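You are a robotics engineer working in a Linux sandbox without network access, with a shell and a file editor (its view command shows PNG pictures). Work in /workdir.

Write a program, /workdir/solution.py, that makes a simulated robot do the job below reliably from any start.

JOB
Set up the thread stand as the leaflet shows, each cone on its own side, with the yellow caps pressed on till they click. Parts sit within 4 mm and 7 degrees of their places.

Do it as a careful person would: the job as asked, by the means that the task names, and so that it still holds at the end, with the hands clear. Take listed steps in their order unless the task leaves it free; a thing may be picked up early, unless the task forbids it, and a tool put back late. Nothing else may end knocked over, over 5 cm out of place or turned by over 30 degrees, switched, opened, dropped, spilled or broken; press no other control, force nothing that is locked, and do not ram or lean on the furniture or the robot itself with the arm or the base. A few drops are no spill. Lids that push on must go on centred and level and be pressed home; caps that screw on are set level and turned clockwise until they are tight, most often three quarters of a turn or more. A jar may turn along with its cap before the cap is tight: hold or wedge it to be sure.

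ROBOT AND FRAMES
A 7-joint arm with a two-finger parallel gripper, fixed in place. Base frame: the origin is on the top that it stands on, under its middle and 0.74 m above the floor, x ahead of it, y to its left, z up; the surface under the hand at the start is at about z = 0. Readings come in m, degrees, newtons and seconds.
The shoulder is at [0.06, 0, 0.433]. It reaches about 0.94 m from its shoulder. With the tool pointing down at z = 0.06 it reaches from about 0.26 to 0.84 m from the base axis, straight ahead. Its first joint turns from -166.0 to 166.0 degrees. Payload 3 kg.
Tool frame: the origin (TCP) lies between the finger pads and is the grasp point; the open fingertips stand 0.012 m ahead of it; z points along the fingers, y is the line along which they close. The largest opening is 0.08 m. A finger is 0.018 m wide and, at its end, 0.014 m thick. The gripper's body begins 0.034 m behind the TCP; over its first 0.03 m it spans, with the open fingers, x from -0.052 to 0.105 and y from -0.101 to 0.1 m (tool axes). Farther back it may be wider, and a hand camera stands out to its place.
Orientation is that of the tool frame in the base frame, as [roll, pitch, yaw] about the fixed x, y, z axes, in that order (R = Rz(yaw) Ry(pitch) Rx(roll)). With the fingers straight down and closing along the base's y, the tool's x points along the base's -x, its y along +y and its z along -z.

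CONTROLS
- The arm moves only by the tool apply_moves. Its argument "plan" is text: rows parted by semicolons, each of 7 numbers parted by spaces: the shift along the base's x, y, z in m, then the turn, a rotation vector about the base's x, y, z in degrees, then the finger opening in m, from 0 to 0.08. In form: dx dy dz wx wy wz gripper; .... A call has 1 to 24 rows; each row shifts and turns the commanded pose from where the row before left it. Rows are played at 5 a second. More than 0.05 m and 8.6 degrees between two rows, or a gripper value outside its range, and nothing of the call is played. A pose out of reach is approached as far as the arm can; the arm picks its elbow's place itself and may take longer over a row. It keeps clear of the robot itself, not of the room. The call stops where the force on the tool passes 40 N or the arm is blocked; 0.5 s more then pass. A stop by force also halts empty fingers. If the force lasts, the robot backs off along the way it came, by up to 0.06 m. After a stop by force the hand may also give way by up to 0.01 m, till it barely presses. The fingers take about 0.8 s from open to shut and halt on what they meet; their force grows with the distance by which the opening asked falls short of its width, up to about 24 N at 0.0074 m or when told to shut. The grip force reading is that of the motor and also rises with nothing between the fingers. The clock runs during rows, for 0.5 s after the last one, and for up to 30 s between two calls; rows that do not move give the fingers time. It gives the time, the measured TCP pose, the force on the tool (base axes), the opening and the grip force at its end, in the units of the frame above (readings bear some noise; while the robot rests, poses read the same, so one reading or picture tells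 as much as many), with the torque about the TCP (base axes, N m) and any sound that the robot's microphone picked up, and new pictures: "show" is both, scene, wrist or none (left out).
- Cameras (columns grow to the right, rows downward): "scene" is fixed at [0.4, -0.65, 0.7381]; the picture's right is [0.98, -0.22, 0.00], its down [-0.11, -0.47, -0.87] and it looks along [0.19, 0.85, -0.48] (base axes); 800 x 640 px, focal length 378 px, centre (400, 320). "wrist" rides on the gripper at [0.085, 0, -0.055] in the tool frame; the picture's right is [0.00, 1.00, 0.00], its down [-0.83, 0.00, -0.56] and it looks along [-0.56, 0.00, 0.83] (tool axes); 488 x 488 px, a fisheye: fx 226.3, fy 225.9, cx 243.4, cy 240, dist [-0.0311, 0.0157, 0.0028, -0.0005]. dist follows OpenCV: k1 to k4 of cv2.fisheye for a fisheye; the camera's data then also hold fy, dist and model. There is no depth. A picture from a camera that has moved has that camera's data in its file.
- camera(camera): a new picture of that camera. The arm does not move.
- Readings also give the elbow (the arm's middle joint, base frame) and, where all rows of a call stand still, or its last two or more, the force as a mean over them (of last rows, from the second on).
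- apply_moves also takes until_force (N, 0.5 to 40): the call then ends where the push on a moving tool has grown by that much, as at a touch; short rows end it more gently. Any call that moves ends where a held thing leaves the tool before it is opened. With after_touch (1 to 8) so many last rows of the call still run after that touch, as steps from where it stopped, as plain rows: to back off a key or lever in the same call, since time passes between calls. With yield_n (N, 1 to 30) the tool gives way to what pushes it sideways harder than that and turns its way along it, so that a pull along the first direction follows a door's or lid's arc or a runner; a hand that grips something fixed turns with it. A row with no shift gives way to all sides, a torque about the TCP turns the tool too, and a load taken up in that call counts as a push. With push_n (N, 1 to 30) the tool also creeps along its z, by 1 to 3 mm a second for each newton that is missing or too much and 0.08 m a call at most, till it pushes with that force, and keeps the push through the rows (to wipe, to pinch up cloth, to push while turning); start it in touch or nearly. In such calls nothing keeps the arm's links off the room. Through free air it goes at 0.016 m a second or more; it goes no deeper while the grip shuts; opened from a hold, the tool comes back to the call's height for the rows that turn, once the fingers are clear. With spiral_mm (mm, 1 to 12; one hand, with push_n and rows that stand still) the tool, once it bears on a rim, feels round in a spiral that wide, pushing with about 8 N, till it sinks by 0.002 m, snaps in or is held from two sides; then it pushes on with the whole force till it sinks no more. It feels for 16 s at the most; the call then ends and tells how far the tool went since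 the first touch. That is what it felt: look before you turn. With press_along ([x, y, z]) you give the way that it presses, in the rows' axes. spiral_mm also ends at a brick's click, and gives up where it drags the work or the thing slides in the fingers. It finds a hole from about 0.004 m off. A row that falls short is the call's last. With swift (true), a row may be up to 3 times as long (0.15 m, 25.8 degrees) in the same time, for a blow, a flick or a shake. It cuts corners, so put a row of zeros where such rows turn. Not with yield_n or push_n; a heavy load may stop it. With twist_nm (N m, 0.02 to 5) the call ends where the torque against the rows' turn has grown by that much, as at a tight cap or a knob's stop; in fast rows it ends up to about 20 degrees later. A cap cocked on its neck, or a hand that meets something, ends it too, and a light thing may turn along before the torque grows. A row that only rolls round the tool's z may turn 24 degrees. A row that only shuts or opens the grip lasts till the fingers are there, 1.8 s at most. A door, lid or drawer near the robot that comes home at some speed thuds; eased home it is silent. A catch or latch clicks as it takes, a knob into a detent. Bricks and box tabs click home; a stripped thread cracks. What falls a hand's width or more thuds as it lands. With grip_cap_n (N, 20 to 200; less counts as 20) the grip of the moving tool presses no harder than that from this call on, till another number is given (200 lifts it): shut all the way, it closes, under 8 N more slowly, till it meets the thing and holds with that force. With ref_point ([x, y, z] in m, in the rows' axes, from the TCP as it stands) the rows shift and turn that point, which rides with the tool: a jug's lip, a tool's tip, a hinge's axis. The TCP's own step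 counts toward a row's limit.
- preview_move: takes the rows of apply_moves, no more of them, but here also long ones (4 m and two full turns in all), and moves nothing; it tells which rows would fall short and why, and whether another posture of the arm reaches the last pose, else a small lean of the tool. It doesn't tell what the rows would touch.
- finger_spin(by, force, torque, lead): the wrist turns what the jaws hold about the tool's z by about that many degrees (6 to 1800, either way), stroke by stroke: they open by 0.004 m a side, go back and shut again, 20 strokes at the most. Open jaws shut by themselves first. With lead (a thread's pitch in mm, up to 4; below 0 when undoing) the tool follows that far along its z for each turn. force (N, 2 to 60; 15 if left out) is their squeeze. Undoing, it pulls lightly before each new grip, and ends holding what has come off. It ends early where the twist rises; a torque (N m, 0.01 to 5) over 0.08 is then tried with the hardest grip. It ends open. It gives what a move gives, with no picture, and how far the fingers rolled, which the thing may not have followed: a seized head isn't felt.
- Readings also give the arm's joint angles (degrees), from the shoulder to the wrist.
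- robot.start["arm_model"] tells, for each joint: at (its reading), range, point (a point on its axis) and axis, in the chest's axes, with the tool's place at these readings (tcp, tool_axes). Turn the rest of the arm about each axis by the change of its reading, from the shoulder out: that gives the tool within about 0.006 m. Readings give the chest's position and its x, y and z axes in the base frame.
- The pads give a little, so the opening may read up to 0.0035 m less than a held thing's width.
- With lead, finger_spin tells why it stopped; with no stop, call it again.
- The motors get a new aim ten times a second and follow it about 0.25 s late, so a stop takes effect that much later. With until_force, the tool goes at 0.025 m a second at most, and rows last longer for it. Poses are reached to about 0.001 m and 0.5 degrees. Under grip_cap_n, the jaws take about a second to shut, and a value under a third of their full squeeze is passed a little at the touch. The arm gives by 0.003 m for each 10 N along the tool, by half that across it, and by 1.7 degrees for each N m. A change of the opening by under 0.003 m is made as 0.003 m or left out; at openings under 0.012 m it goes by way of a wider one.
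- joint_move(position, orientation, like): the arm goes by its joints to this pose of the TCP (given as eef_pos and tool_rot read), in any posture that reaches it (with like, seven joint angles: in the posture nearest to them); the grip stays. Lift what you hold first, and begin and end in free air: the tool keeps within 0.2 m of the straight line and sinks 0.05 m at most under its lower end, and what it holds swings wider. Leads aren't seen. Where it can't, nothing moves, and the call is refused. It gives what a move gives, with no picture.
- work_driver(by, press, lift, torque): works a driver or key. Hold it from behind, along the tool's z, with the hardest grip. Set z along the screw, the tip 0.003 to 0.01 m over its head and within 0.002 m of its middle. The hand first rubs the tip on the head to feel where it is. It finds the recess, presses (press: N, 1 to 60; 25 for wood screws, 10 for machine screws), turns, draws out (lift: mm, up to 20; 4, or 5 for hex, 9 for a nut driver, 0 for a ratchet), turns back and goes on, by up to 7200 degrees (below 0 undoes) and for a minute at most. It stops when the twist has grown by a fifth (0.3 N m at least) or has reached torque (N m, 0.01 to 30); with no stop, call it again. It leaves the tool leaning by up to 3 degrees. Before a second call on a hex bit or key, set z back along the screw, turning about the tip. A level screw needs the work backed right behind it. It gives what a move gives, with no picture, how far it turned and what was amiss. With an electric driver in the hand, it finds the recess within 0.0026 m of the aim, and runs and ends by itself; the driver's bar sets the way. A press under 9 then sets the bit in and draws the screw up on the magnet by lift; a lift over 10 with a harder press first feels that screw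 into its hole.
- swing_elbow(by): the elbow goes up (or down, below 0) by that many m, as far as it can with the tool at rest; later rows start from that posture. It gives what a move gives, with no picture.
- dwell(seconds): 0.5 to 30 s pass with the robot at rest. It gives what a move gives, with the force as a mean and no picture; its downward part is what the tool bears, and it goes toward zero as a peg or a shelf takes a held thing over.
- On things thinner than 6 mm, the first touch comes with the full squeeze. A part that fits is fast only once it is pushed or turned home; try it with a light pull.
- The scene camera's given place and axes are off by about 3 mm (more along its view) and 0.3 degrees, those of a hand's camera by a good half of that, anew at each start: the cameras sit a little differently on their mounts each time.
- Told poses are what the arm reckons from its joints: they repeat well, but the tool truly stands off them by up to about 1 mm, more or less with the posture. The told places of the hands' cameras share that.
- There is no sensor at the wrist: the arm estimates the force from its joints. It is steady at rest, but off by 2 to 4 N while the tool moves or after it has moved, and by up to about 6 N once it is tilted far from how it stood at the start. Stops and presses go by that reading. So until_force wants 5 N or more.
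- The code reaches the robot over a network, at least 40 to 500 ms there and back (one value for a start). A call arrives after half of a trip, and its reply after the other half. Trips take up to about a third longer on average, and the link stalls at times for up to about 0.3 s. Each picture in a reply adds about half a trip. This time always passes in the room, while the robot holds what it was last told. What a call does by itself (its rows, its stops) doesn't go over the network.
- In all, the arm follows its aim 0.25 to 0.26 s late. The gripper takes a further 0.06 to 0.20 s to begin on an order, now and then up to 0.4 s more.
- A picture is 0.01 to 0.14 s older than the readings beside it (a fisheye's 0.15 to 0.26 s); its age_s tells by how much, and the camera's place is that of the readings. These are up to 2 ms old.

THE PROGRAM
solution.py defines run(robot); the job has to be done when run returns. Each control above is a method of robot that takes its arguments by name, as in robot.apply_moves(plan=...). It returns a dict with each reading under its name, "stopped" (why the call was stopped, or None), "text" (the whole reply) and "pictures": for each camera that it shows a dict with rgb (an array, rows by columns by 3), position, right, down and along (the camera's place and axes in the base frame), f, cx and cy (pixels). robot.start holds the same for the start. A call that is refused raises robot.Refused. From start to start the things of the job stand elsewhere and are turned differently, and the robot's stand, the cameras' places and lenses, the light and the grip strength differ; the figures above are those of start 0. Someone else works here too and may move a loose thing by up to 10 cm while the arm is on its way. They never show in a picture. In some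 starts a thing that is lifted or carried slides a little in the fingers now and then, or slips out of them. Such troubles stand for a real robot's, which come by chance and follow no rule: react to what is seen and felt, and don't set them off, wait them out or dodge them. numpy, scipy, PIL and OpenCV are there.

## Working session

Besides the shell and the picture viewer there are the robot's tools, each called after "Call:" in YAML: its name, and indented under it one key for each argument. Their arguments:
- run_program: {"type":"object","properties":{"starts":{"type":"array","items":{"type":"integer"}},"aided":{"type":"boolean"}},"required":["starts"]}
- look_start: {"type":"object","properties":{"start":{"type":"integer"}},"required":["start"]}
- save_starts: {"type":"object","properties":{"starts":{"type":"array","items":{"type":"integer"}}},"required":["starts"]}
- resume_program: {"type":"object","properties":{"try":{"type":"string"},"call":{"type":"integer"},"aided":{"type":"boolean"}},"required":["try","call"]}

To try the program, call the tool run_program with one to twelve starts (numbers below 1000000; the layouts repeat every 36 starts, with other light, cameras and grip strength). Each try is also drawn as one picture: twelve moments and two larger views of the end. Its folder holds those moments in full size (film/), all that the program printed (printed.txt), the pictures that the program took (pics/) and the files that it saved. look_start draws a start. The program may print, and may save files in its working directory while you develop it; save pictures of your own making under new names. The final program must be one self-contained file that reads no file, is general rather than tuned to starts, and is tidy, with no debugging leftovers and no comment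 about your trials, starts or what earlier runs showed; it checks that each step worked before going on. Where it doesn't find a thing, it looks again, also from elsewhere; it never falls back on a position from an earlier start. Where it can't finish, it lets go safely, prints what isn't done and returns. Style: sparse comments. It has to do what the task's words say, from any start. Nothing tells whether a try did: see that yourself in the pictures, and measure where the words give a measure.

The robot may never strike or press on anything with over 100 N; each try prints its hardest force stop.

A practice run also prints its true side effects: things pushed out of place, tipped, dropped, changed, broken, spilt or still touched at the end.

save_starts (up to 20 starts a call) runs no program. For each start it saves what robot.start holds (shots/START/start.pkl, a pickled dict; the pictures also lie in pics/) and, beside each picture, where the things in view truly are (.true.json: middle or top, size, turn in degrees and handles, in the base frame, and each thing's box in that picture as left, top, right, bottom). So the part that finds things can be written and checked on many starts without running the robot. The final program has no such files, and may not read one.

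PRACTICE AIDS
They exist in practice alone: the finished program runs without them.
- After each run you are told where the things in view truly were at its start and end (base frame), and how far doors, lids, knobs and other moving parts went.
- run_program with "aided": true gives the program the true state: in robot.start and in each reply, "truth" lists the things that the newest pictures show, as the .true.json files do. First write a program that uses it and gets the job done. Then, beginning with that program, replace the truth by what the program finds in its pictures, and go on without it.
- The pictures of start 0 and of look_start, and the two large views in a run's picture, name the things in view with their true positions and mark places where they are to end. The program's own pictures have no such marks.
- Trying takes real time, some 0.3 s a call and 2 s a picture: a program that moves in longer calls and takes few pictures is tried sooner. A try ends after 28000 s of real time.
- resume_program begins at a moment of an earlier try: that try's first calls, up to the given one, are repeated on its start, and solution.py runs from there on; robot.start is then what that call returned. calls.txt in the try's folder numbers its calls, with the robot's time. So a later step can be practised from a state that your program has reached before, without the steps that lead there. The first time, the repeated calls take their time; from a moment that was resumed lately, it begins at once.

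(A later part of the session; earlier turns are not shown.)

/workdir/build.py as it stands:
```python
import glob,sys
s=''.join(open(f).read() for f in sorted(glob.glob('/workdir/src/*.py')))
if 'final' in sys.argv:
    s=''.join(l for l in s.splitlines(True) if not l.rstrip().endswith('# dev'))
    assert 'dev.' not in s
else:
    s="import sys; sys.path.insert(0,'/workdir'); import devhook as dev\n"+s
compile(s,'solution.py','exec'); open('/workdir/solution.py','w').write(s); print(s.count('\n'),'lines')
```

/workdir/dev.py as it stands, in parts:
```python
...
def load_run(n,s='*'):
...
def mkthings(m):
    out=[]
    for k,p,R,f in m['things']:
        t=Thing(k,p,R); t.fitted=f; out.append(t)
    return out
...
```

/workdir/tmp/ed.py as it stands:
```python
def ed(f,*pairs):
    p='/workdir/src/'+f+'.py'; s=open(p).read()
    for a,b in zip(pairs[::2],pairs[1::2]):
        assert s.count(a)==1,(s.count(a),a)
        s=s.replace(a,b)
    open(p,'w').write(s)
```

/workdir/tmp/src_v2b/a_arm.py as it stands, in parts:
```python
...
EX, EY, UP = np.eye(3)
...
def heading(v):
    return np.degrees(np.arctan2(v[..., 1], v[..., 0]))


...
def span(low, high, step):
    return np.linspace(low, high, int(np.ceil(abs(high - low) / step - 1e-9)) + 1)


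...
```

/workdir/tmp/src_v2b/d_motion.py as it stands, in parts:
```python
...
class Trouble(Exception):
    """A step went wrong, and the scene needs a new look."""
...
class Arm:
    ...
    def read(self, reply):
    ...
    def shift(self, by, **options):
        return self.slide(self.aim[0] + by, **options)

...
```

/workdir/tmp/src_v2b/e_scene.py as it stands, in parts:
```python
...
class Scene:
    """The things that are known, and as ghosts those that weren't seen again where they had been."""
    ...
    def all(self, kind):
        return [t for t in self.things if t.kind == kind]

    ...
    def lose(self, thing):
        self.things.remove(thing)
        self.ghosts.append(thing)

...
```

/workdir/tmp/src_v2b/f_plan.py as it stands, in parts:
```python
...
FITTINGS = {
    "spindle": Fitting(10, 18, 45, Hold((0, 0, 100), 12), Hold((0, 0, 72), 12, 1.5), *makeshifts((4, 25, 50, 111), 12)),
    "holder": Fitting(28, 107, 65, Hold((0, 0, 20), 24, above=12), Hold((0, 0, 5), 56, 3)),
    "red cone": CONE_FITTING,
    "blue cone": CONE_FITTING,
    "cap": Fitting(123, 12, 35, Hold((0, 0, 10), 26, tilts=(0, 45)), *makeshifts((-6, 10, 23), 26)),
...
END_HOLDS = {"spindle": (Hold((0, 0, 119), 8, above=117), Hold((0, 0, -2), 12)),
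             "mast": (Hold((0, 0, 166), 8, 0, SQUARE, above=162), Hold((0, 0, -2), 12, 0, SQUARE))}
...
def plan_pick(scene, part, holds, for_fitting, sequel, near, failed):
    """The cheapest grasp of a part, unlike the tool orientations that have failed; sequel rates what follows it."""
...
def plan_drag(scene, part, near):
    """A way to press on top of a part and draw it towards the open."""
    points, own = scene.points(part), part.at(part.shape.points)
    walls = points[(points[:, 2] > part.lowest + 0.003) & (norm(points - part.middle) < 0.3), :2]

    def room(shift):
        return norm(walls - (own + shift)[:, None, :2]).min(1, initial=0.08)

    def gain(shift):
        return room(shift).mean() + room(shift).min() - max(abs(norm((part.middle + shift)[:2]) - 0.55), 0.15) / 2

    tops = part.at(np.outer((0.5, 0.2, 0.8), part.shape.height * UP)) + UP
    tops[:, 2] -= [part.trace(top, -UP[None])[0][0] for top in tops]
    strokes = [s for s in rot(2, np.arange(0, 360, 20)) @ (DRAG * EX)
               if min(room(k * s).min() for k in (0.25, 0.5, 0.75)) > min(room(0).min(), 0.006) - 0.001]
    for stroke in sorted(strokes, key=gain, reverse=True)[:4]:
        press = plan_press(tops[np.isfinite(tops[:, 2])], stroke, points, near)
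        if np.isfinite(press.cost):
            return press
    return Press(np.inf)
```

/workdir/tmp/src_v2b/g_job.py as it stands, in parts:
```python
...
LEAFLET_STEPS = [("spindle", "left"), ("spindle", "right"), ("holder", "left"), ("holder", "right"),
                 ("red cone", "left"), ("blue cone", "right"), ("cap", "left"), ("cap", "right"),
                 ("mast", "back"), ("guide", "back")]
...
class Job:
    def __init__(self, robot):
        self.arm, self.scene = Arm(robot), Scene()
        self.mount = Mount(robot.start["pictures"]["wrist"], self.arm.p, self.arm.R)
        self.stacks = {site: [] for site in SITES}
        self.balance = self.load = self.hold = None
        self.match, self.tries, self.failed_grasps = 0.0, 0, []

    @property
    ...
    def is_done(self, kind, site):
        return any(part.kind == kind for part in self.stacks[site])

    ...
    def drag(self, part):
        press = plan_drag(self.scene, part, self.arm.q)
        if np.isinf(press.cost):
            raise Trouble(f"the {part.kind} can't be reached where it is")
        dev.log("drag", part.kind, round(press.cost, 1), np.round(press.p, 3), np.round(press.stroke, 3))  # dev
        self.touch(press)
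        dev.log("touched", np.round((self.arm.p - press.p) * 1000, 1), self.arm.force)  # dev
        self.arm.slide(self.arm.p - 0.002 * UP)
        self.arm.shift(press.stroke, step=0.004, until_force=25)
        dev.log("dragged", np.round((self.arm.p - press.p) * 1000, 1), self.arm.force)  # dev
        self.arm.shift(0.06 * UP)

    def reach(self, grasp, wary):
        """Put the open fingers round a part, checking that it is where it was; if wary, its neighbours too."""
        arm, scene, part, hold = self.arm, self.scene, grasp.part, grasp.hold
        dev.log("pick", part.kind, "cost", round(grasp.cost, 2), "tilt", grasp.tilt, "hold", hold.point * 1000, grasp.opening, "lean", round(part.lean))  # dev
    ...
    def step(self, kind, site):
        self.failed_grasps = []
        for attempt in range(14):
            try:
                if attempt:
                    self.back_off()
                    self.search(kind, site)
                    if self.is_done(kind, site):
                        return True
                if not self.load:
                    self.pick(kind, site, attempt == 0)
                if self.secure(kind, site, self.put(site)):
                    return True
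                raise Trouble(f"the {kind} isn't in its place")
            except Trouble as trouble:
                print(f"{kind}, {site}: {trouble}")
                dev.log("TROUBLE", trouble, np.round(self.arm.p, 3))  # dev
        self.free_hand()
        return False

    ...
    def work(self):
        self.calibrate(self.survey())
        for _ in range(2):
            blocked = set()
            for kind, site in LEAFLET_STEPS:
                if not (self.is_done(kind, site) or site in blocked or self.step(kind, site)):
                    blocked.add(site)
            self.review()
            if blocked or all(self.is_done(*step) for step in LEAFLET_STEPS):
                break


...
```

```bash
cd /workdir && cat src/a_arm.py src/d_motion.py
```

```text
from collections import namedtuple

import cv2
import numpy as np
from scipy.spatial.transform import Rotation

MM = 0.001
EX, EY, UP = np.eye(3)
DOWN = np.diag([-1.0, 1.0, -1.0])


# ---------------------------------------------------------------- geometry

def rot(axis, degrees):
    """Rotation matrices about axis 0, 1 or 2."""
    a = np.radians(degrees)
    m = np.zeros(np.shape(a) + (3, 3))
    i, j = (axis + 1) % 3, (axis + 2) % 3
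    m[..., axis, axis] = 1
    m[..., i, i] = m[..., j, j] = np.cos(a)
    m[..., j, i] = np.sin(a)
    m[..., i, j] = -np.sin(a)
    return m


def turn(vector):
    return Rotation.from_rotvec(vector).as_matrix()


def turn_between(start, end):
    return Rotation.from_matrix(end @ np.swapaxes(start, -1, -2)).as_rotvec()


def norm(v):
    return np.linalg.norm(v, axis=-1)


def unit(v):
    return v / (norm(v)[..., None] + 1e-12)


def heading(v):
    return np.degrees(np.arctan2(v[..., 1], v[..., 0]))


def wrap(angle, period=360.0):
    return (angle + period / 2) % period - period / 2


def grid(*axes):
    return np.stack(np.meshgrid(*axes, indexing="ij"), -1).reshape(-1, len(axes))


def span(low, high, step):
    return np.linspace(low, high, int(np.ceil(abs(high - low) / step - 1e-9)) + 1)


# ---------------------------------------------------------------- the arm's model

SHOULDER = np.array([0.06, 0.0, 0.433])
LIMITS = np.array([[-164, 164], [-99, 99], [-164, 164], [29, 174], [-164, 164], [-33, 179], [-209, 119.0]])
JOINT_AXES = (2, 1, 2, 1, 2, 1, 2)
LINKS = {2: [0.0825, 0, 0.316], 3: [-0.0825, 0, 0.384], 5: [-0.088, 0, 0.207]}
HAND_BOXES = MM * np.array([
    [[-24, -103, -65], [24, 103, -35]], [[-31, -106, -108], [31, 106, -65]],
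    [[-54, -18, -90], [-30, 18, -47]], [[72, -15, -90], [114, 15, -52]],
    [[28, -7, -105], [80, 7, -72]], [[-50, -85, -175], [50, 85, -108]]])
FINGER_BOXES = MM * np.array([[[-10, 0, -12], [10, 17, 12]], [[-11, 3, -36], [11, 28, -12]]])
STAND = np.concatenate([
    grid(span(-0.2, 0.145, 0.015), [-0.13, 0.215], [0.08, 0.1]),
    grid([0.145], span(-0.13, 0.215, 0.012), [0.08, 0.1]),
    grid(span(-0.1, 0.13, 0.03), span(-0.11, 0.2, 0.03), [0.1]),
    grid([-0.14], [0.15, 0.19], span(0.1, 1.0, 0.04))])


def forward(q):
    """TCP, tool axes, and each joint's point and frame, for postures q in degrees."""
    frame = np.broadcast_to(np.eye(3), q.shape[:-1] + (3, 3))
    at = np.broadcast_to(SHOULDER, q.shape[:-1] + (3,))
    points, frames = [], []
    for i, axis in enumerate(JOINT_AXES):
        frame = frame @ rot(axis, q[..., i])
        points.append(at)
        frames.append(frame)
        if i in LINKS:
            at = at + frame @ LINKS[i]
    return at, frame, np.stack(points, -2), np.stack(frames, -3)


def inverse(p, R, seeds, rounds=30):
    """Postures near the seeds that reach the poses, and which of them do."""
    q = np.array(seeds, float)
    for left in range(rounds, -1, -1):
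        at, frame, points, frames = forward(q)
        error = np.concatenate([p - at, 0.3 * turn_between(frame, R)], -1)
        if not left or norm(error).max() < 1e-4:
            break
        axes = np.stack([frames[:, i, :, a] for i, a in enumerate(JOINT_AXES)], 1)
        J = np.concatenate([np.cross(axes, at[:, None] - points), 0.3 * axes], -1)
        room = np.minimum(q - LIMITS[:, 0], LIMITS[:, 1] - q)
        weighted = J * np.clip(room / 25, 0.05, 1)[..., None]
        damping = (1e-5 + 0.03 * norm(error))[:, None, None] * np.eye(6)
        step = weighted @ np.linalg.solve(np.swapaxes(J, 1, 2) @ weighted + damping, error[..., None])
        q = np.clip(q + np.degrees(step[..., 0]), LIMITS[:, 0], LIMITS[:, 1])
    return q, norm(error) < 4e-4


def seed_postures(p, R, swivel):
    """Rough postures for the poses, the elbow swung sideways by swivel degrees."""
    wrist = p - 0.207 * R[:, :, 2] - SHOULDER
    wrist[:, :2] -= 0.06 * unit(wrist[:, :2])
    reach = np.clip(norm(wrist), 0.22, 0.7)
    bend = 26.8 + np.degrees(np.arccos((reach ** 2 - 0.2609) / 0.2565))
    local = np.array(LINKS[2]) + rot(1, bend) @ LINKS[3]
    pitch = np.degrees(np.arccos(unit(wrist)[:, 2]) - np.arctan2(local[:, 0], local[:, 2]))
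    upper = turn(unit(wrist) * np.radians(swivel)) @ rot(2, heading(wrist)) @ rot(1, pitch)
    side = np.where(pitch < 0, -1.0, 1.0) if swivel == 0 else np.ones(len(p))
    q1 = heading(upper[:, :, 2] * side[:, None])
    side = np.where(abs(wrap(q1 - heading(wrist))) > 100, -side, side)
    q1 = heading(upper[:, :, 2] * side[:, None])
    q2 = side * np.degrees(np.arccos(np.clip(upper[:, 2, 2], -1, 1)))
    q3 = heading((np.swapaxes(rot(2, q1) @ rot(1, q2), 1, 2) @ upper)[:, :, 0])
    hand = np.swapaxes(upper @ rot(1, bend), 1, 2) @ R
    q5 = heading(hand[:, :, 2])
    q5 = np.where((abs(q5) > 100) & (hand[:, 2, 2] > 0.85), wrap(q5 + 180), q5)
    hand = np.swapaxes(rot(2, q5), 1, 2) @ hand
    q6 = np.degrees(np.arctan2(hand[:, 0, 2], hand[:, 2, 2]))
    q7 = wrap(heading((np.swapaxes(rot(1, q6), 1, 2) @ hand)[:, :, 0]) + 45) - 45
    return np.clip(np.stack([q1, q2, q3, bend, q5, q6, q7], 1), LIMITS[:, 0] + 5, LIMITS[:, 1] - 5)


def hand_boxes(opening):
    finger = FINGER_BOXES + [0, opening / 2, 0]
    other = finger * [1, -1, 1]
    other[:, :, 1] = other[:, ::-1, 1]
    return np.concatenate([HAND_BOXES, finger, other])


def box_corners(boxes):
    return np.concatenate([grid(*box.T) for box in boxes])


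def hand_clearance(p, R, boxes, points, table=0.0):
    """Least distance from boxes in the tool frame to the points and the table, for each pose."""
    gap = (p[:, 2] - table + (R[:, 2] @ box_corners(boxes).T).min(1)).astype(np.float32)
    near = (points > p.min(0) - 0.22).all(1) & (points < p.max(0) + 0.22).all(1)
    if near.any():
        local = ((points[near] - p[:, None]) @ R).astype(np.float32).transpose(2, 0, 1).copy()
        for low, high in boxes.astype(np.float32):
            d = [np.maximum(low[i] - local[i], local[i] - high[i]) for i in range(3)]
            outside = np.sqrt(sum(np.maximum(v, 0) ** 2 for v in d))
            inside = np.minimum(np.maximum(np.maximum(d[0], d[1]), d[2]), 0)
            gap = np.minimum(gap, (outside + inside).min(1))
    return gap


def arm_clearance(q, points):
    """Least distances of the arm's links to the points, and of the hand and wrist to the arm itself."""
    p, R, at, frames = forward(q)
    elbow, wrist, side, forearm = at[:, 3], at[:, 4], frames[:, 4, :, 1], frames[:, 4, :, 2]
    balls = [(p - 0.17 * R[:, :, 2], 0.05), (p - 0.24 * R[:, :, 2], 0.05), (wrist, 0.058),
             (wrist + 0.075 * side, 0.055), (wrist - 0.1 * forearm + 0.075 * side, 0.045),
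             (wrist - 0.2 * forearm + 0.03 * side, 0.06), (wrist - 0.3 * forearm, 0.068), (elbow, 0.11)]
    centres = np.stack([c for c, _ in balls], 1)
    radii = np.array([r for _, r in balls])
    flat = centres.reshape(-1, 3)
    high = points[points[:, 2] > flat[:, 2].min() - 0.15]
    squares = (flat ** 2).sum(1)[:, None] + (high ** 2).sum(1) - 2 * flat @ high.T
    room = np.sqrt(np.maximum(squares.min(1, initial=1.0), 0)).reshape(len(q), -1)
    room = (np.minimum(room, centres[:, :, 2]) - radii).min(1)

    corners = p[:, None] + box_corners(HAND_BOXES) @ np.swapaxes(R, 1, 2)
    probes = np.concatenate([centres[:, :5], corners, p[:, None]], 1)
    sizes = np.concatenate([radii[:5], np.zeros(corners.shape[1]), [0.02]])
    own = np.full(len(q), 1.0)
    across = frames[:, 1, :, 1] * 0.07
    for a, b, radius in ((SHOULDER - 0.3 * UP + 0 * p, SHOULDER + 0 * p, 0.075),
                         (SHOULDER - across, SHOULDER + across, 0.065),
                         (SHOULDER + 0 * p, SHOULDER + 0.2 * frames[:, 1, :, 2], 0.065)):
        d = (b - a)[:, None]
        t = np.clip(((probes - a[:, None]) * d).sum(-1) / (d ** 2).sum(-1), 0, 1)
        own = np.minimum(own, (norm(probes - a[:, None] - t[..., None] * d) - sizes).min(1) - radius)
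    return room, own


def posture_cost(q, points):
    room, own = arm_clearance(q, points)
    slack = np.minimum(q - LIMITS[:, 0], LIMITS[:, 1] - q)
    cost = (np.maximum(1 - slack / 18, 0) ** 2).sum(1) * 3
    cost += 4 * np.maximum(1 - room / 0.04, 0) ** 2 + 4 * np.maximum(1 - own / 0.04, 0) ** 2
    cost += 0.5 * (q[:, 4] / 90) ** 2 + 0.3 * (q[:, 2] / 90) ** 2 + 0.1 * ((q[:, 6] + 45) / 150) ** 2
    return np.where((room < 0.005) | (own < 0.005), np.inf, cost)


# ---------------------------------------------------------------- moving

CAMERA = np.array([0.085, 0.0, -0.055])
SWIVELS = (0, 30, -30, 60, -60)


class Trouble(Exception):
    """A step went wrong, and the scene needs a new look."""


def tool_axes(yaw, tilt):
    return rot(2, yaw) @ rot(1, tilt) @ DOWN


def way_out(R):
    """The direction in which an empty hand leaves a grasp."""
    return unit(UP - R[..., 2])


def best_postures(p, R, points, near):
    """The best posture for each pose, and its cost."""
    n = len(SWIVELS)
    seeds = np.concatenate([seed_postures(p, R, swivel) for swivel in SWIVELS])
    q, reached = inverse(np.tile(p, (n, 1)), np.tile(R, (n, 1, 1)), seeds)
    cost = np.where(reached, posture_cost(q, points), np.inf) + norm(q - near) / 600
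    best = cost.reshape(n, -1).argmin(0) * len(p) + np.arange(len(p))
    return q[best], cost[best]


def rate_strokes(p, R, strokes, gap, boxes, points, near):
    """Costs of straight strokes from poses with the given gaps, and the postures at their far ends."""
    for part in (0.3, 0.6, 1.0):
        gap = np.minimum(gap, hand_clearance(p + part * strokes, R, boxes, points))
    cost, postures = np.full(len(p), np.inf), np.zeros((len(p), 7))
    free = np.nonzero(gap > 0.002)[0]
    if len(free):
        low, low_cost = best_postures(p[free], R[free], points, near)
        postures[free], reached = inverse(p[free] + strokes[free], R[free], low)
        high_cost = np.where(reached, posture_cost(postures[free], points), np.inf)
        cost[free] = low_cost + high_cost / 2 + 5 * np.maximum(1 - gap[free] / 0.02, 0) ** 2
    return cost, postures


def carrying_clearance(p, R, opening, load, points):
    gap = hand_clearance(p, R, hand_boxes(opening), points)
    if load:
        gap = np.minimum(gap, hand_clearance(p + R @ load.p, R @ load.R, load.shape.box[None], points))
    return gap


def route(start, goal, opening, load, points, margin=0.03):
    """Postures by which the arm and its load get to the goal clear of the points, or None."""
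    def gaps(q):
        p, R = forward(q)[:2]
        return np.minimum(carrying_clearance(p, R, opening, load, points), np.minimum(*arm_clearance(q, points)) + 0.01), p

    end_gaps, ends = gaps(np.array([start, goal]))

    def clear(a, b):
        gap, p = gaps(a + span(0, 1, 2 / max(abs(b - a).max(), 2))[:, None] * (b - a))
        aside = norm((p[:, None] - ends) * [1, 1, 0])
        return (gap > np.minimum((np.minimum(end_gaps - 0.004, 0.7 * end_gaps) + 4 * margin * aside).min(1), margin)).all()

    def raised(q):
        p, R = forward(q)[:2]
        out = (p - SHOULDER) * [1, 1, 0]
        inward = unit(out) * np.clip((0.47 - norm(out)) / 0.2, -1, 1)
        shifts = np.array([rise * (UP + pull * inward) for rise in (0.04, 0.08, 0.14, 0.22, 0.3) for pull in (0, 0.6)])
        found, reached = inverse(p + shifts, np.tile(R, (len(shifts), 1, 1)), np.tile(q, (len(shifts), 1)))
        return [(norm(shift), [via]) for shift, via in zip(shifts[reached], found[reached])]

    def detours(q):
        near = np.clip(q + scatter.normal(0, 25, (60, 7)), LIMITS[:, 0] + 10, LIMITS[:, 1] - 10)
        gap, p = gaps(near)
        return sorted(near[(gap > 0.08) & (p[:, 2] < 0.5)], key=lambda via: norm(via - q))[:5]

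    scatter = np.random.default_rng(0)
    if clear(start, goal):
        return [goal]
    ups, downs = ([(0, [])] + [(cost, via) for cost, via in raised(q) if clear(q, via[0])] for q in (start, goal))
    pairs = sorted(((a + b, up, down) for a, up in ups for b, down in downs), key=lambda pair: pair[0])
    for _, up, down in pairs[1:]:
        if clear((up + [start])[0], (down + [goal])[0]):
            return up + down + [goal]
    for _, up, down in pairs[::4] + pairs[-1:]:
        a, b = (up + [start])[0], (down + [goal])[0]
        for via in [via[0] for _, via in raised((a + b) / 2)[1::2]] + detours((a + b) / 2):
            if clear(a, via) and clear(via, b):
                return up + [via] + down + [goal]
    return route(start, goal, opening, load, points, margin / 2) if margin > 0.01 else None


class Arm:
    def __init__(self, robot):
        self.robot, self.opening, self.clicks = robot, 0.08, 0
        self.read(robot.start)
        self.aim = self.p, self.R

    def read(self, reply):
        self.p = np.array(reply["eef_pos"], float)
        self.R = Rotation.from_euler("xyz", reply["tool_rot"], degrees=True).as_matrix()
        self.q = np.array(reply["joint angles"], float)
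        self.width, self.force = reply["grip_width"], np.array(reply["ft_force"], float)
        self.clicks += any(word in reply.get("text", "") for word in ("snap", "click"))
        self.slipped = "left the tool" in str(reply.get("stopped"))
        dev.reply(reply)  # dev
        return not reply.get("stopped")

    def slide(self, p, R=None, step=0.03, **options):
        """Move the tool straight to a pose; tells whether it got there."""
        R = self.aim[1] if R is None else R
        shift, swing = p - self.aim[0], np.degrees(turn_between(self.aim[1], R))
        rows = int(np.clip(np.ceil(max(norm(shift) / step, norm(swing) / 6)), 1, 24))
        row = " ".join(f"{v:.6f}" for v in np.r_[shift / rows, swing / rows, self.opening])
        arrived = self.read(self.robot.apply_moves(plan="; ".join([row] * rows), **options))
        self.aim = (p, R) if arrived else (self.p, self.R)
        return arrived

    def shift(self, by, **options):
        return self.slide(self.aim[0] + by, **options)

    def relax(self):
        """Stop pushing."""
        self.slide(self.p)

    def grip(self, opening):
        self.opening = min(opening, 0.08)
        self.shift(np.zeros(3))

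    def joint_move(self, q):
        """Tells whether the arm got to the posture; None if it refused."""
        p, R = forward(q)[:2]
        angles = Rotation.from_matrix(R).as_euler("xyz", degrees=True)
        try:
            reply = self.robot.joint_move(position=p.tolist(), orientation=angles.tolist(), like=q.tolist())
        except self.robot.Refused:
            dev.log("REFUSED", np.round(self.q), np.round(q), sys.exc_info()[1])  # dev
            return None
        arrived = self.read(reply)
        self.aim = (p, R) if arrived else (self.p, self.R)
        return arrived

    def swing(self, start, goal):
        """Move by the joints, in pieces so short that the arm takes no way of its own."""
        p, R = forward(np.linspace(start, goal, 21))[:2]
        plain = norm(p - np.linspace(p[0], p[-1], 21)).max() < 0.15 and p[:, 2].min() > p[[0, -1], 2].min() - 0.035
        arrived = self.joint_move(goal) if plain else None
        if arrived is None and abs(goal - start).max() > 20:
            self.swing(start, (start + goal) / 2)
            self.swing((start + goal) / 2, goal)
        elif not (self.slide(p[-1], R[-1], until_force=15) if arrived is None else arrived):
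            raise Trouble("the part slipped out" if self.slipped else "the arm was stopped on its way")

    def picture(self):
        reply = self.robot.apply_moves(plan=f"0 0 0 0 0 0 {self.opening:.6f}", show="wrist")
        self.read(reply)
        return reply["pictures"]["wrist"]
```

```bash
cd /workdir && cat src/e_scene.py; cat tmp/ev.sh tmp/lg.sh; cat tmp/p2.py
```

```text
# ---------------------------------------------------------------- what is where

COUNTS = {"leaflet": 1, "spindle tray": 1, "cone tray": 1, "foot": 1, "red cone": 1, "blue cone": 1,
          "holder": 2, "cap": 2, "guide": 1, "spindle": 2, "mast": 1}
FLOORS = {"spindle tray": 0.004, "cone tray": 0.004, "foot": 0.01}
RODS = {"spindle": ROUND_SLEEVES, "mast": SQUARE_SLEEVE[None]}
CREDIBLE = {"leaflet": 0.3, "spindle tray": 0.35, "cone tray": 0.3, "foot": 0.4, "spindle": 0.18, "mast": 0.22}
RESTING_LEANS = {"red cone": (0, 95, 180), "blue cone": (0, 95, 180), "holder": (0, 90, 137, 180), "cap": (0, 90, 180),
                 "guide": (0, 167, -90), "spindle": (90,), "mast": (90,)}
PROPPED_LEANS = {"red cone": (15, 80, 110), "blue cone": (15, 80, 110), "holder": (15, 35, 160), "cap": (25, 155),
                 "guide": (12, -12, 180), "spindle": (70, 82, 98, 110), "mast": (70, 82, 98, 110)}


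def credible(kind):
    return CREDIBLE.get(kind, 0.42)


def all_yaws(kind):
    return np.arange(0, SHAPES[kind].symmetry or 1, 10)


def best_first(found):
    return sorted(found, key=lambda f: -f[0])


def in_sleeves(kind, tray):
    """Poses of rods that would stand in the tray's sleeves."""
    return [Thing(kind, tray.at(MM * s * [1, 1, 0]) + FLOORS[tray.kind] * UP, tray.R, 0.012) for s in RODS[kind]]


def rods_in_sleeves(kind, tray, views, others):
    """These poses fitted to the views, with their agreements."""
    rods = in_sleeves(kind, tray)
    for rod in rods:
        fit(rod, views, others, spread(1, 1, 0, 1, 1), 2.5, pivot=rod.at(rod.pivot * UP))
    return [(agreement(rod, views, others)[0], rod) for rod in rods]


def hole_down(cap, views):
    """The cap's pose, turned over if the views show its hole at the other end."""
    votes = 0.0
    for pose, sign in ((cap, -1), (cap.turned_over(), 1)):
        for view in views:
            facing = pose.R[:, 2] @ unit(pose.p - view.origin)
            hole, ring = (view.project(pose.at(disc(radius) @ [EX, EY])) for radius in (0.002, 0.0085))
            if facing > 0.2 and view.shows(ring).all():
                light = view.features[2]
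                darker = np.median(sample(light, ring)) - np.percentile(sample(light, hole), 25)
                votes += sign * facing * sample(view.member(YELLOW), ring).mean() ** 2 * (min(darker, 0.7) - 0.3)
    dev.log("   hole votes", round(votes, 2))  # dev
    return cap.turned_over() if votes > 0.03 else cap


class Scene:
    """The things that are known, and as ghosts those that weren't seen again where they had been."""

    def __init__(self):
        self.things, self.ghosts, self.held = [], [], None

    def all(self, kind):
        return [t for t in self.things if t.kind == kind]

    def missing(self):
        return [kind for kind, count in COUNTS.items() if len(self.all(kind)) + (kind == self.held) < count]

    def others(self, *these):
        return [t for t in self.things if t not in these]

    def points(self, *without):
        return np.concatenate([STAND] + [t.at(t.shape.points) for t in self.others(*without) + self.ghosts])

    def support(self, p):
        """The tray or foot under a point, if any, and the height of the floor there."""
        for t in self.things:
            if t.kind in FLOORS and (abs((p - t.p) @ t.R) < t.shape.box[1])[:2].all():
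                return t, t.p[2] + FLOORS[t.kind]
        return None, 0.0

    def resting(self, kind, place, R):
        thing = Thing(kind, place - R @ SHAPES[kind].centre, R)
        thing.p[2] = 0 if thing.big else thing.p[2] + self.support(place)[1] - thing.lowest
        return thing

    def can_rest(self, thing, propped):
        """Whether the thing stays out of the floors and touches one, with something under it if it needs a prop."""
        corners = thing.at(thing.shape.corners)
        height = min(p[2] - self.support(p)[1] for p in corners[np.argsort(corners[:, 2])[::4]])
        if not propped:
            return abs(height) < 0.005
        points, own = self.points(), thing.at(thing.shape.points)
        points = points[(points[:, 2] > 0.006) & (norm(points - thing.middle) < thing.shape.radius + 0.01)]
        return height > -0.005 and norm(points[:, None] - own).min(initial=1) < 0.011

    def free_spots(self, *without):
        """The roomiest places on the trays and on the table between them and the robot."""
        floors = [t for t in self.things if t.kind in FLOORS]
        hull = cv2.convexHull(np.vstack([SHOULDER] + [t.at(t.shape.corners) for t in floors])[:, :2].astype(np.float32))
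        points, rated = self.points(*without), []
        for x, y in grid(span(0, 0.8, 0.04), span(-0.8, 0.8, 0.04)):
            if cv2.pointPolygonTest(hull, (x, y), True) > 0.04:
                base, floor = self.support(np.array([x, y, 0]))
                room = norm(points[points[:, 2] > floor + 0.001, :2] - [x, y]).min()
                if room > 0.05 and (base is None or base.kind != "foot"):
                    rated.append((min(room, 0.1) + 0.02 * bool(base) - abs(np.hypot(x, y) - 0.53) / 5, [x, y, floor]))
        return np.array([spot for _, spot in best_first(rated)[:10]]).reshape(-1, 3)

    def add(self, thing):
        if not thing.big and thing.base is None:
            thing.base = self.support(thing.middle)[0]
        self.things.append(thing)
        self.ghosts = [t for t in self.ghosts if t.kind in self.missing()]

    def lose(self, thing):
        self.things.remove(thing)
        self.ghosts.append(thing)

    def move(self, thing, pose, riders=False):
        """Give the thing a new pose; what is fitted to it goes along, and with riders all that rests on it."""
        for rider in self.things:
            if rider.base is thing and (riders or rider.fitted):
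                moved = rider.within(thing.p, thing.R).out_of(pose.p, pose.R)
                rider.p, rider.R = moved.p, moved.R
        thing.p, thing.R = pose.p, pose.R

    def refined(self, thing, views, reach=4.0):
        """The thing's pose fitted to the views within the freedom that it has, and its agreement."""
        trial, others = thing.copy(), self.others(thing)
        turns = 3 if thing.shape.symmetry or thing.lean > 8 else 0
        if thing.pivot is None:
            fit(trial, views, others, spread(4, 4, rz=turns), reach, pivot=trial.middle)
        else:
            fit(trial, views, others, spread(0.8, 0.8, 0.3, 1.5, 1.5, turns), reach, pivot=trial.at(thing.pivot * UP))
        return agreement(trial, views, others)[0], trial

    def in_view(self, thing, views, share):
        near = [v for v in views if norm(thing.middle - v.origin) < 0.55 + thing.shape.radius]
        return agreement(thing, near, self.things)[1] > share

    def shows(self, thing, view):
        """Whether the view shows the thing well, and where it is known to be."""
        if not self.in_view(thing, [view], 0.4):
            return False
        score, pose = self.refined(thing, [view])
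        return score > credible(thing.kind) and norm(pose.middle - thing.middle) < 0.008

    def follow(self, thing, views, share=0.3, margin=0.0):
        """Update a thing's pose from the views; tells whether it is there, or None if they can't show that."""
        if not self.in_view(thing, views, share):
            return None
        score, pose = self.refined(thing, views)
        dev.found("follow", pose, score, "" if score > credible(thing.kind) + margin else "DOUBT")  # dev
        if score < credible(thing.kind) + margin:
            return False
        if thing.kind == "foot" or not thing.big or self.in_view(thing, views, 0.7):
            self.move(thing, pose)
        return True

    def loose_near(self, point, radius):
        return [t for kind in COUNTS for t in self.all(kind)
                if not t.fitted and norm((t.middle - point)[:2]) < radius + t.shape.radius]

    def relocate(self, thing, views):
        """Update a tray, the foot or the leaflet, searching around if it has been moved."""
        if self.follow(thing, views, 0.4, 0.08) is False:
            others = [t for t in self.others(thing) if t.base is not thing]
            score, pose = settle(thing, views, others, 0.114, 0.006, np.arange(-45, 46, 7.5), keep=3)[0]
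            dev.found("  search", pose, score)  # dev
            if score > max(self.refined(thing, views)[0] + 0.1, credible(thing.kind) + 0.05):
                self.move(thing, pose, riders=True)

    def recheck(self, views, point):
        """Update the loose things round a point; those that aren't plainly in their places count as missing again."""
        for thing in self.loose_near(point, 0.17):
            if thing.big:
                self.relocate(thing, views)
            elif self.follow(thing, views, 0.45, 0.08 if thing.kind == "guide" else 0.15) is False:
                self.lose(thing)

    def upright(self, kind, place, views):
        thing = self.resting(kind, place, np.eye(3))
        radius = 0.006 if kind in RODS else max(0.015, thing.shape.radius * 0.55)
        score, pose = settle(thing, views, self.things, radius, radius / 6, all_yaws(kind), keep=3)[0]
        if kind == "spindle tray" and score > credible(kind):
            pose = max((pose, Thing(kind, pose.p, rot(2, 180) @ pose.R)),
                       key=lambda tray: sum(f[0] for rod in RODS for f in rods_in_sleeves(rod, tray, views, self.things)))
        return score, pose

    def fallen(self, kind, place, direction, views):
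        """The way of lying about near a place that explains the most edges, and its agreement."""
        found = [(-np.inf, 0.0, self.resting(kind, place, np.eye(3)))]
        for lean in RESTING_LEANS[kind] + PROPPED_LEANS[kind]:
            thing = self.resting(kind, place, rot(0, lean))
            radius = max(0.018, thing.shape.radius * 0.55)
            if kind in RODS:
                step, yaws = 0.003, direction + 90 + grid((0, 180), span(-9, 9, 3)).sum(1)
            else:
                step, yaws = radius / 6, np.arange(0, thing.shape.symmetry or (360 if lean % 180 else 1), 15)
            for _, flat in settle(thing, views, self.things, radius, step, yaws, keep=2):
                free = flat.copy()
                fit(free, views, self.things, spread(5, 5, 5, 7, 7, 5), 4, pivot=free.middle, rounds=3)
                for pose, propped in ((flat, lean in PROPPED_LEANS[kind]), (free, True)):
                    if self.can_rest(pose, propped) and not self.overlaps(pose):
                        score, _, edges = agreement(pose, views, self.things)
                        score -= 0.05 * propped
                        found.append(((score - 0.8 * credible(kind)) * edges, score, pose))
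        return best_first(found)[0][1:]

    def candidates(self, kind, views, near, radius):
        """Poses for a thing of the kind with their agreements: upright ones, or any within the radius of a place."""
        ghosts = [self.refined(t, views) for t in self.ghosts if t.kind == kind and self.in_view(t, views, 0.3)]
        found = [(score + 0.04, pose) for score, pose in ghosts]
        any_pose = near is not None and kind in RESTING_LEANS
        if kind in RODS:
            found += [f for tray in self.all("spindle tray") for f in rods_in_sleeves(kind, tray, views, self.things)]
            if not any_pose:
                return found
            standing = settle(self.resting(kind, near, np.eye(3)), views, self.things, 0.111, 0.003, all_yaws(kind)[::3])
            place = standing[0][1].middle
            if all(norm((place - rod.middle)[:2]) > 0.015 for _, rod in found):
                found.append(self.upright(kind, place, views))
        size, tried = SHAPES[kind].radius, []
        for view in views:
            patches = [(place, direction) for place, direction in blobs(kind, view, self.things)
                       if not any_pose or norm(place - near) < radius and amid_table(place, size + 0.015, views, self.things)]
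            for place, direction in patches[:4]:
                if all(norm(place - other) > max(0.008, size / 5) for other in tried):
                    tried.append(place)
                    found.append(self.fallen(kind, place, direction, views) if any_pose else self.upright(kind, place, views))
        return found

    def overlaps(self, thing):
        if thing.big:
            return any(t.big and norm((t.middle - thing.middle)[:2]) < 0.15 for t in self.things)
        return any(t.contains(thing.at(thing.shape.core)).mean() > 0.12 for t in self.things)

    def discover(self, views, near=None, radius=np.inf):
        """Look for the missing things in the views; returns those that were found."""
        new = []
        for kind in self.missing():
            for score, thing in best_first(self.candidates(kind, views, near, radius)):
                if kind == "cap" and near is not None:
                    thing = hole_down(thing, views)
                needed = 0.33 if kind in RODS and thing.pivot is None else credible(kind)
                take = score > needed and kind in self.missing() and not self.overlaps(thing)
                dev.found("discover", thing, score, take)  # dev
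                if take:
                    self.add(thing)
                    new.append(thing)
        return new


def pose_in_hand(load, view, others, expected):
    """The held part's pose in the tool frame, after any slide or swing between the pads, and its agreement."""
    p, R = view.tool_p, view.tool_R
    is_rod = load.kind in RODS
    view.carried = []

    def fitted(pose):
        axes = np.column_stack([np.cross(R[:, 1], pose.R[:, 2]), R[:, 1], pose.R[:, 2]])
        along, swing = (0.3, 0.2) if is_rod else (1.5, 1.0 if load.kind == "guide" else 0.4)
        fit(pose, [view], others, spread(0.15, 0.7, along, 0.3, swing, 0.7 * bool(load.shape.symmetry)), 3, axes, p)
        return agreement(pose, [view], others)[0], pose

    score, best = fitted(load.out_of(p, R))
    dev.found("held", best, score)  # dev
    if not is_rod:
        slides, trials = np.arange(-0.02, 0.0121, 0.0005), []
        for pitch in span(-24, 24, 3) if load.kind == "guide" or score < expected - 0.2 else (0,):
            trial = load.out_of(p, R @ rot(1, pitch))
            scores = sweep(trial, [view], others, slides[:, None] * UP, 0.001, UP) - 3 * abs(slides) - abs(pitch) / 200
            trial.p += slides[scores.argmax()] * UP
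            trials.append((scores.max(), trial))
        other, slid = best_first([fitted(trial) for _, trial in best_first(trials)[:3]])[0]
        if other > score + 0.07:
            dev.found("  slid", slid, other)  # dev
            score, best = other, slid
    view.carried = [best]
    return best.within(p, R), score
#!/bin/bash
# the unusual events of a run
for d in /workdir/runs/$(printf %03d $1)_start${2:-*}; do echo "== $(basename $d)"
awk '/TROUBLE|DROP/{f=1} /DROP|TROUBLE|REFUSED|NO ROUTE|MOVED|set down|drag|touched|press home|slid |thud|END/{print;next} f&&/peck .0. 0. 0./{print;next} f&&/discover.*True|pick |gripped|on site|DOUBT/{print} /on site/{if($0!~/ 0\.[01][0-9] /)f=0}' $d/log.txt | sed 's/hold \[ *[-0-9.]* *[-0-9.]* *\([-0-9.]*\) *\] \(0\.[0-9][0-9][0-9]\)[0-9]*/hold \1 \2/; s/  */ /g' | cut -c1-120 | grep -v -E "thud|dropped on purpose"; done
#!/bin/bash
# lg.sh run start [pattern-to-drop]
grep -v -E "${3:-follow|discover|-- view|travel|calibrated| aim | load |rod slide|between|gripped|put }" /workdir/runs/$(printf %03d $1)_start$2/log.txt | sed 's/stopped: stopped in row/stop row/; s/: the force on the tool changed by as much.*/ (touch)/' | cut -c1-125
exec(open('dev.py').read())
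M=load_run(24,45); m=[m for m in M.values() if m['call']==384][0]
sc=Scene(); sc.things=mkthings(m); load=Thing(*m['load'])
a=np.array([97,41,-49,163,131,41,46.]); b=np.array([21,33,0,108,0,54,-1.])
pts=sc.points(); t0=time.time()
path=route(a,b,0.025,load,pts); print(path and np.round(path),time.time()-t0)
for x,y in zip([a]+(path or []),path or [b]):
    q=x+span(0,1,.1)[:,None]*(y-x); p,R=forward(q)[:2]
    g=carrying_clearance(p,R,0.025,load,pts); r,o=arm_clearance(q,pts)
    for i in range(len(q)): print(np.round(p[i],3),np.round(R[i,:,2],2),'%.3f %.3f %.3f'%(g[i],r[i],o[i]))
```

```bash
cd /workdir && cat > tmp/p5.py <<'EOF'
exec(open('dev.py').read())
M=load_run(25,49); ms=sorted(M.values(),key=lambda m:m['call'])
m=[m for m in ms if m['call']>=160][0]
print([x['call'] for x in ms if 135<x['call']<200])
for c in [x for x in ms if 140<x['call']<180]:
    print(c['call'],[(t[0],np.round(t[1],3).tolist()) for t in c['things'] if t[0] in('spindle',)])
EOF
python3 tmp/p5.py; tmp/ev.sh 25 49 | head -50; grep -n "def mkthings" -A10 dev.py
```

```text
[145, 162, 164, 166, 182, 184, 186]
145 [('spindle', [0.653, -0.242, 0.01])]
162 [('spindle', [0.653, -0.242, 0.01]), ('spindle', [0.54, -0.232, 0.01])]
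164 [('spindle', [0.653, -0.242, 0.01]), ('spindle', [0.54, -0.232, 0.01])]
166 [('spindle', [0.653, -0.242, 0.01]), ('spindle', [0.54, -0.232, 0.01])]
== 025_start49
 82.8 c38 DROP spindle [0.745, -0.36, 0.384]
 88.0 c42 MOVED cone holder [0.705, -0.237, 0.018] 173.0 -> [0.708, -0.234, 0.018] 174.0 tilt 0 tcp [ 0.718 -0.339 0.242
 96.2 c46 discover spindle 0.66 err -0.4 0.9 0.2 lean 90.0/90 True
 111.2 c53 discover spindle 0.48 err -0.1 0.1 0.2 lean 90.0/90 True
 111.2 c53 pick spindle cost 1.32 tilt -15.0 hold 100. 0.036 lean 1
 129.4 c61 gripped 0.0119 in tool [25.5 -0.3 96.3]
 137.9 c66 DROP spindle [0.642, -0.283, 0.249]
 151.1 c74 on site spindle 0.11 err -104.9 1.8 55.3 lean 0.7/92 2.8
 151.1 c74 discover spindle 0.56 err -1.0 0.4 2.1 lean 92.1/92 True
 170.5 c83 follow spindle 0.29 err -0.3 -0.5 0.2 lean 90.0/90 DOUBT
 170.5 c83 discover spindle 0.47 err -0.9 -0.4 2.1 lean 92.1/92 True
 193.1 c94 discover spindle 0.44 err -14.9 12.8 0.2 lean 90.0/90 True
 218.4 c102 discover spindle 0.34 err -12.9 11.4 0.2 lean 90.0/90 True
 218.4 c102 pick spindle cost 5.23 tilt 90.0 hold 119. 0.032 lean 92
 241.6 c111 pick spindle cost 4.4 tilt 90.0 hold 100. 0.036 lean 92
 245.4 c114 MOVED cone spindle [0.644, -0.234, 0.02] -106.0 -> [0.642, -0.238, 0.02] -109.0 tilt 92 tcp [ 0.622 -0.195 0
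 245.4 c114 MOVED cone spindle [0.719, -0.288, 0.01] -129.0 -> [0.716, -0.291, 0.01] 51.0 tilt 90 tcp [ 0.622 -0.195 0.1
 254.9 c119 gripped 0.0103 in tool [-99.6 3.6 6.7]
 275.8 c132 peck [0. 0. 0.] 16.8 of 18 [-0.5 1.1 0.5]
 292.2 c145 on site spindle 0.46 err -1.0 0.2 -1.0 lean 0.5/0 -0.5
 292.2 c145 drag spindle 2.8 [ 0.702 -0.281 0.028] [ 0.034 -0.029 0. ]
 309.7 c151 touched [ 0.2 -0.1 -0.1] [0.2 1.6 0. ]
 313.6 c153 dragged [ 35.4 -28.5 -0.2] [-0.6 1.5 4.3]
 314.7 c154 TROUBLE the spindle had to be drawn out [ 0.736 -0.31 0.086]
 324.3 c162 MOVED cone spindle [0.716, -0.291, 0.01] 51.0 -> [0.749, -0.319, 0.01] 51.0 tilt 90 tcp [ 0.754 -0.28 0.242]
 334.0 c166 drag spindle 2.8 [ 0.703 -0.281 0.028] [ 0.034 -0.029 0. ]
 353.5 c171 touched [ 0.7 -0.6 -0.2] [0.1 1.4 1. ]
 357.5 c173 dragged [ 34.4 -28.5 -0. ] [-1.9 2.4 7. ]
 358.6 c174 TROUBLE the spindle had to be drawn out [ 0.737 -0.309 0.085]
 368.3 c182 MOVED cone spindle [0.749, -0.319, 0.01] 51.0 -> [0.766, -0.332, 0.01] 52.0 tilt 90 tcp [ 0.755 -0.278 0.241
 368.3 c182 MOVED cone holder [0.805, -0.249, 0.018] 173.0 -> [0.818, -0.26, 0.018] 174.0 tilt 0 tcp [ 0.755 -0.278 0.24
 368.3 c182 MOVED cone holder [0.708, -0.234, 0.018] 174.0 -> [0.722, -0.245, 0.018] 174.0 tilt 0 tcp [ 0.755 -0.278 0.2
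 368.3 c182 MOVED spindle tray [0.75, -0.288, 0.014] 173.0 -> [0.764, -0.299, 0.014] 174.0 tilt 0 tcp [ 0.755 -0.278 0.2
 368.3 c182 MOVED guide mast [0.672, -0.349, 0.091] 173.0 -> [0.687, -0.361, 0.091] 174.0 tilt 0 tcp [ 0.755 -0.278 0.24
 377.9 c186 follow spindle tray 0.40 err -11.8 0.9 0.1 yaw -0.3 lean 0.0/0 DOUBT
 377.9 c186 drag spindle 2.8 [ 0.717 -0.292 0.028] [ 0.034 -0.029 0. ]
 398.0 c191 touched [ 0.5 -0.4 -0.6] [0. 0.5 0.9]
 401.9 c193 dragged [ 34.7 -29.1 -2.4] [-1.1 1. 3. ]
 403.0 c194 TROUBLE the spindle had to be drawn out [ 0.751 -0.321 0.085]
 412.5 c202 MOVED cone spindle [0.766, -0.332, 0.01] 52.0 -> [0.804, -0.359, 0.01] 55.0 tilt 90 tcp [ 0.769 -0.29 0.241]
 412.5 c202 MOVED cone holder [0.818, -0.26, 0.018] 174.0 -> [0.851, -0.283, 0.018] 177.0 tilt 0 tcp [ 0.769 -0.29 0.241
 412.5 c202 MOVED cone holder [0.722, -0.245, 0.018] 174.0 -> [0.754, -0.274, 0.018] 177.0 tilt 0 tcp [ 0.769 -0.29 0.24
 412.5 c202 MOVED spindle tray [0.764, -0.299, 0.014] 174.0 -> [0.8, -0.326, 0.014] 176.0 tilt 0 tcp [ 0.769 -0.29 0.241
 412.5 c202 MOVED guide mast [0.687, -0.361, 0.091] 174.0 -> [0.725, -0.391, 0.091] 176.0 tilt 0 tcp [ 0.769 -0.29 0.241
 422.2 c206 follow spindle tray 0.07 err -35.6 27.2 0.1 yaw -3.5 lean 0.0/0 DOUBT
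 422.2 c206 follow spindle 0.33 err -51.4 36.7 0.2 lean 90.0/90 DOUBT
 422.2 c206 discover spindle 0.53 err -1.1 1.4 0.2 lean 90.0/90 True
 437.6 c213 discover spindle 0.45 err -1.1 1.1 0.2 lean 90.0/90 True
 437.6 c213 drag spindle 4.4 [ 0.771 -0.332 0.031] [-0.042 0.015 0. ]
48:def mkthings(m):
49-    out=[]
50-    for k,p,R,f in m['things']:
51-        t=Thing(k,p,R); t.fitted=f; out.append(t)
52-    return out
53-def mkmount(m):
54-    mount=Mount(m['pic'],m['p'],m['R']); mount.error=m['mount'].copy()
55-    if 'place' in m: mount.place,mount.axes=m['place'],m['axes']
56-    return mount
```

```bash
cd /workdir && cat > tmp/p5.py <<'EOF'
exec(open('dev.py').read())
M=load_run(25,49); ms=sorted(M.values(),key=lambda m:m['call'])
m=[m for m in ms if m['call']==162][0]
sc=Scene(); sc.things=mkthings(m)
for t in sc.things: print(t.kind,np.round(t.p,3),np.round(t.R[:,2],2),round(heading(t.R[:,0])))
part=[t for t in sc.all('spindle') if not t.fitted][0]
import time
for hs,name in((FITTINGS['spindle'].holds,'all'),(END_HOLDS['spindle'],'end')):
  for h in hs:
    t0=time.time(); g=plan_pick(sc,part,[h],False,lambda *_:0,np.array([-20,20,0,100,0,60,0.]),[])
    print(name,h.point,round(g.cost,1),g.tilt,g.opening,round(time.time()-t0,1))
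cv2.imwrite('tmp/o.png',m['pic']['rgb'][...,::-1]) if 'rgb' in m['pic'] else print(m['pic'].keys(), m.keys())
EOF
python3 tmp/p5.py; ls runs/025_start49 | head; grep -n "def \|^class " dev.py
```

```text
leaflet [ 0.486 -0.554  0.   ] [0. 0. 1.] 180
spindle tray [ 0.749 -0.288  0.   ] [0. 0. 1.] 173
cone tray [ 0.227 -0.281  0.   ] [0. 0. 1.] 174
foot [ 0.493 -0.267  0.   ] [0. 0. 1.] -161
red cone [ 0.164 -0.344  0.004] [0. 0. 1.] 0
blue cone [ 0.274 -0.357  0.004] [0. 0. 1.] 0
holder [ 0.708 -0.234  0.004] [0. 0. 1.] 0
holder [ 0.805 -0.249  0.004] [0. 0. 1.] 0
cap [ 0.302 -0.285  0.004] [0. 0. 1.] 0
cap [ 0.153 -0.268  0.004] [0. 0. 1.] 0
guide [ 0.231 -0.252  0.004] [0. 0. 1.] 173
mast [ 0.672 -0.349  0.003] [-0. -0.  1.] 172
spindle [ 0.653 -0.242  0.01 ] [ 0.78 -0.63  0.  ] 51
spindle [ 0.54  -0.232  0.01 ] [0. 0. 1.] -161
all [0.  0.  0.1] inf None None 0.3
all [0.    0.    0.072] inf None None 0.2
all [0.    0.    0.004] inf None None 0.2
all [0.    0.    0.025] inf None None 0.2
all [0.   0.   0.05] inf None None 0.2
all [0.    0.    0.111] inf None None 0.4
end [0.    0.    0.119] inf None None 0.2
end [ 0.     0.    -0.002] inf None None 0.2
dict_keys(['position', 'right', 'down', 'along', 'f', 'cx', 'cy', 'fy', 'dist', 'model', 'age_s']) dict_keys(['n', 'call', 'pic', 'p', 'R', 'width', 'mount', 'place', 'axes', 'balance', 'truth', 'things', 'load', 'file'])
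calls.txt
film
film.png
log.txt
pics
printed.txt
solution.py
views.pkl
7:def to_things(T):
14:def start(s):
20:def montage(ims,cols,out):
26:def start_view(d,mount=None):
28:def draw(view,things,others,box=(0,0,488,400),k=2,text=''):
34:def load_run(n,s='*'):
44:def mkview(m,mount=None):
48:def mkthings(m):
53:def mkmount(m):
```

```bash
cd /workdir && python3 - <<'EOF'
exec(open('/workdir/tmp/ed.py').read())
ed('g_job','''        self.match, self.tries, self.failed_grasps = 0.0, 0, []
''','''        self.match, self.tries, self.drags, self.failed_grasps = 0.0, 0, 0, []
''')
ed('g_job','''        if np.isinf(press.cost):
            raise Trouble(f"the {part.kind} can't be reached where it is")
''','''        if np.isinf(press.cost) or not self.drags:
            raise Trouble(f"the {part.kind} can't be reached where it is")
        self.drags -= 1
''')
ed('g_job','''        self.arm.shift(0.06 * UP)

    def reach(''','''        self.arm.shift(0.06 * UP)
        part.p = part.p + press.stroke
        self.scene.lose(part)

    def reach(''')
ed('g_job','''        self.failed_grasps = []
        for attempt''','''        self.drags, self.failed_grasps = 3, []
        for attempt''')
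ed('g_job','''            if blocked or all(self.is_done(*step) for step in LEAFLET_STEPS):''','''            if all(self.is_done(*step) for step in LEAFLET_STEPS):''')
ed('f_plan','''for k in (0.25, 0.5, 0.75))''','''for k in span(0.2, 1, 0.2))''')
EOF
rm sabotage.json; python3 build.py; cat devhook.py | head -80
```

```text
1967 lines
import pickle, time, numpy as np
KIND={'thread stand foot':'foot','cone spindle':'spindle','cone holder':'holder','red thread cone':'red cone','blue thread cone':'blue cone','guide mast':'mast','thread guide':'guide','spindle cap':'cap','thread stand leaflet':'leaflet','thread cone tray':'cone tray','spindle tray':'spindle tray'}
SAB={}; F=None; V=None; truth=[]; t=0; n=0; calls=0; known={}; t0=time.process_time()
def begin(robot):
    global F,V,n,calls,known,truth,t0
    global SAB
    import json,os
    SAB=json.load(open('/workdir/sabotage.json')) if os.path.exists('/workdir/sabotage.json') else {}
    F=open('log.txt','w'); V=open('views.pkl','wb'); n=0; calls=-1; known={}; truth=[]; t0=time.process_time()
def log(*a):
    if F: print('%6.1f c%d'%(t,calls),*a,file=F,flush=True)
def reply(r):
    global truth,t,calls
    t=r.get('t',t); calls+=1
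    if r.get('pictures') and r.get('truth') is not None: truth=r['truth']
    if r.get('stopped'): log('   stopped:',str(r['stopped'])[:200])
    for l in r.get('text','').split('\n'):
        if any(w in l for w in('sound','click','thud','heard','microphone')): log('   SOUND',l)
def view(job,v,pic):
    global n
    n+=1
    for k in {x['name'] for x in truth}:
        now=[x for x in truth if x['name']==k]
        if job.load is not None and KIND.get(k)==job.load.kind: known.pop(k,None); continue
        for x in now:
            old=known.get(k,[]); d=[np.linalg.norm(np.array(o['centre'])-x['centre']) for o in old]
            if len(old)>=(2 if k in('cone spindle','cone holder','spindle cap') else 1) and min(d)>.003 and len(now)==len(old):
                o=old[int(np.argmin(d))]; log('   MOVED',k,o['centre'],o['yaw'],'->',x['centre'],x['yaw'],'tilt',x['tilt'],'tcp',np.round(v.tool_p,3)); known[k]=[y for y in old if y is not o]+[x]
            elif not d or min(d)>.003: known[k]=old+[x]
    if V:
        pickle.dump(dict(n=n,call=calls,pic={k:x for k,x in pic.items() if k!='rgb'},p=v.tool_p,R=v.tool_R,width=job.arm.width,mount=job.mount.error.copy(),place=job.mount.place,axes=job.mount.axes,balance=v.balance,truth=truth,
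            things=[(x.kind,x.p.copy(),x.R.copy(),x.fitted) for x in job.scene.things],load=job.load and (job.load.kind,job.load.p,job.load.R)),V); V.flush()
    log('-- view',n,'tcp',np.round(v.tool_p,3),'cpu %.0f'%(time.process_time()-t0))
def found(what,th,score,*more):
    c=[x for x in truth if KIND.get(x['name'])==th.kind]; s=''
    if c:
        m=th.middle; x=min(c,key=lambda x:np.linalg.norm(np.array(x['centre'])-m)); e=(m-x['centre'])*1000
        s='err %5.1f %5.1f %5.1f'%tuple(e)
        if th.shape.symmetry: s+=' yaw %4.1f'%((np.degrees(np.arctan2(th.R[1,0],th.R[0,0]))-x['yaw']+th.shape.symmetry/2)%th.shape.symmetry-th.shape.symmetry/2)
        s+=' lean %.1f/%s'%(th.lean,x['tilt'])
    else: s='at %.0f %.0f %.0f lean %.1f'%(*(th.middle*1000),th.lean)
    log('  ',what,th.kind,'%.2f'%score,s,*more)

def sabotage(job,path):
    """Deliberate drops for practice, as listed in /workdir/sabotage.json: {kind: how many times}."""
    if not path or not job.load or SAB.get(job.load.kind,0)<=0 or job.tries<2 or getattr(job.hold,'dropped',None)==calls: return
    import inspect
    if inspect.stack()[2].function!='put': return
    SAB[job.load.kind]-=1; g=job.travel.__func__.__globals__; arm=job.arm; norm=g['norm']
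    rng=np.random.default_rng(int(abs(arm.q).sum()*100)); qs=[arm.q]+path
    P=[g['forward'](q)[0] for q in qs]; L=np.r_[0,np.cumsum([norm(a-b) for a,b in zip(P,P[1:])])]
    u=rng.uniform(0.05,0.95)*L[-1]; i=np.searchsorted(L,u)-1; q=qs[i]+(qs[i+1]-qs[i])*(u-L[i])/(L[i+1]-L[i])
    for w in qs[1:i+1]+[q]: arm.swing(arm.q,w)
    d=g['unit'](P[i+1]-P[i])*min(0.03,(L[i+1]-u)/2); w=arm.width
    arm.read(arm.robot.apply_moves(plan='; '.join(['%.4f %.4f %.4f 0 0 0 %.4f'%(*d,min(.08,w+.008))]*2+['0 0 0 0 0 0 %.4f'%min(.08,w+.008)]*3))); arm.aim=(arm.p,arm.R); arm.grip(0)
    log('DROP',job.load.kind,np.round(arm.p,3).tolist()); raise g['Trouble']('dropped on purpose')
def end(job):
    log('END cpu %.0f'%(time.process_time()-t0))
```

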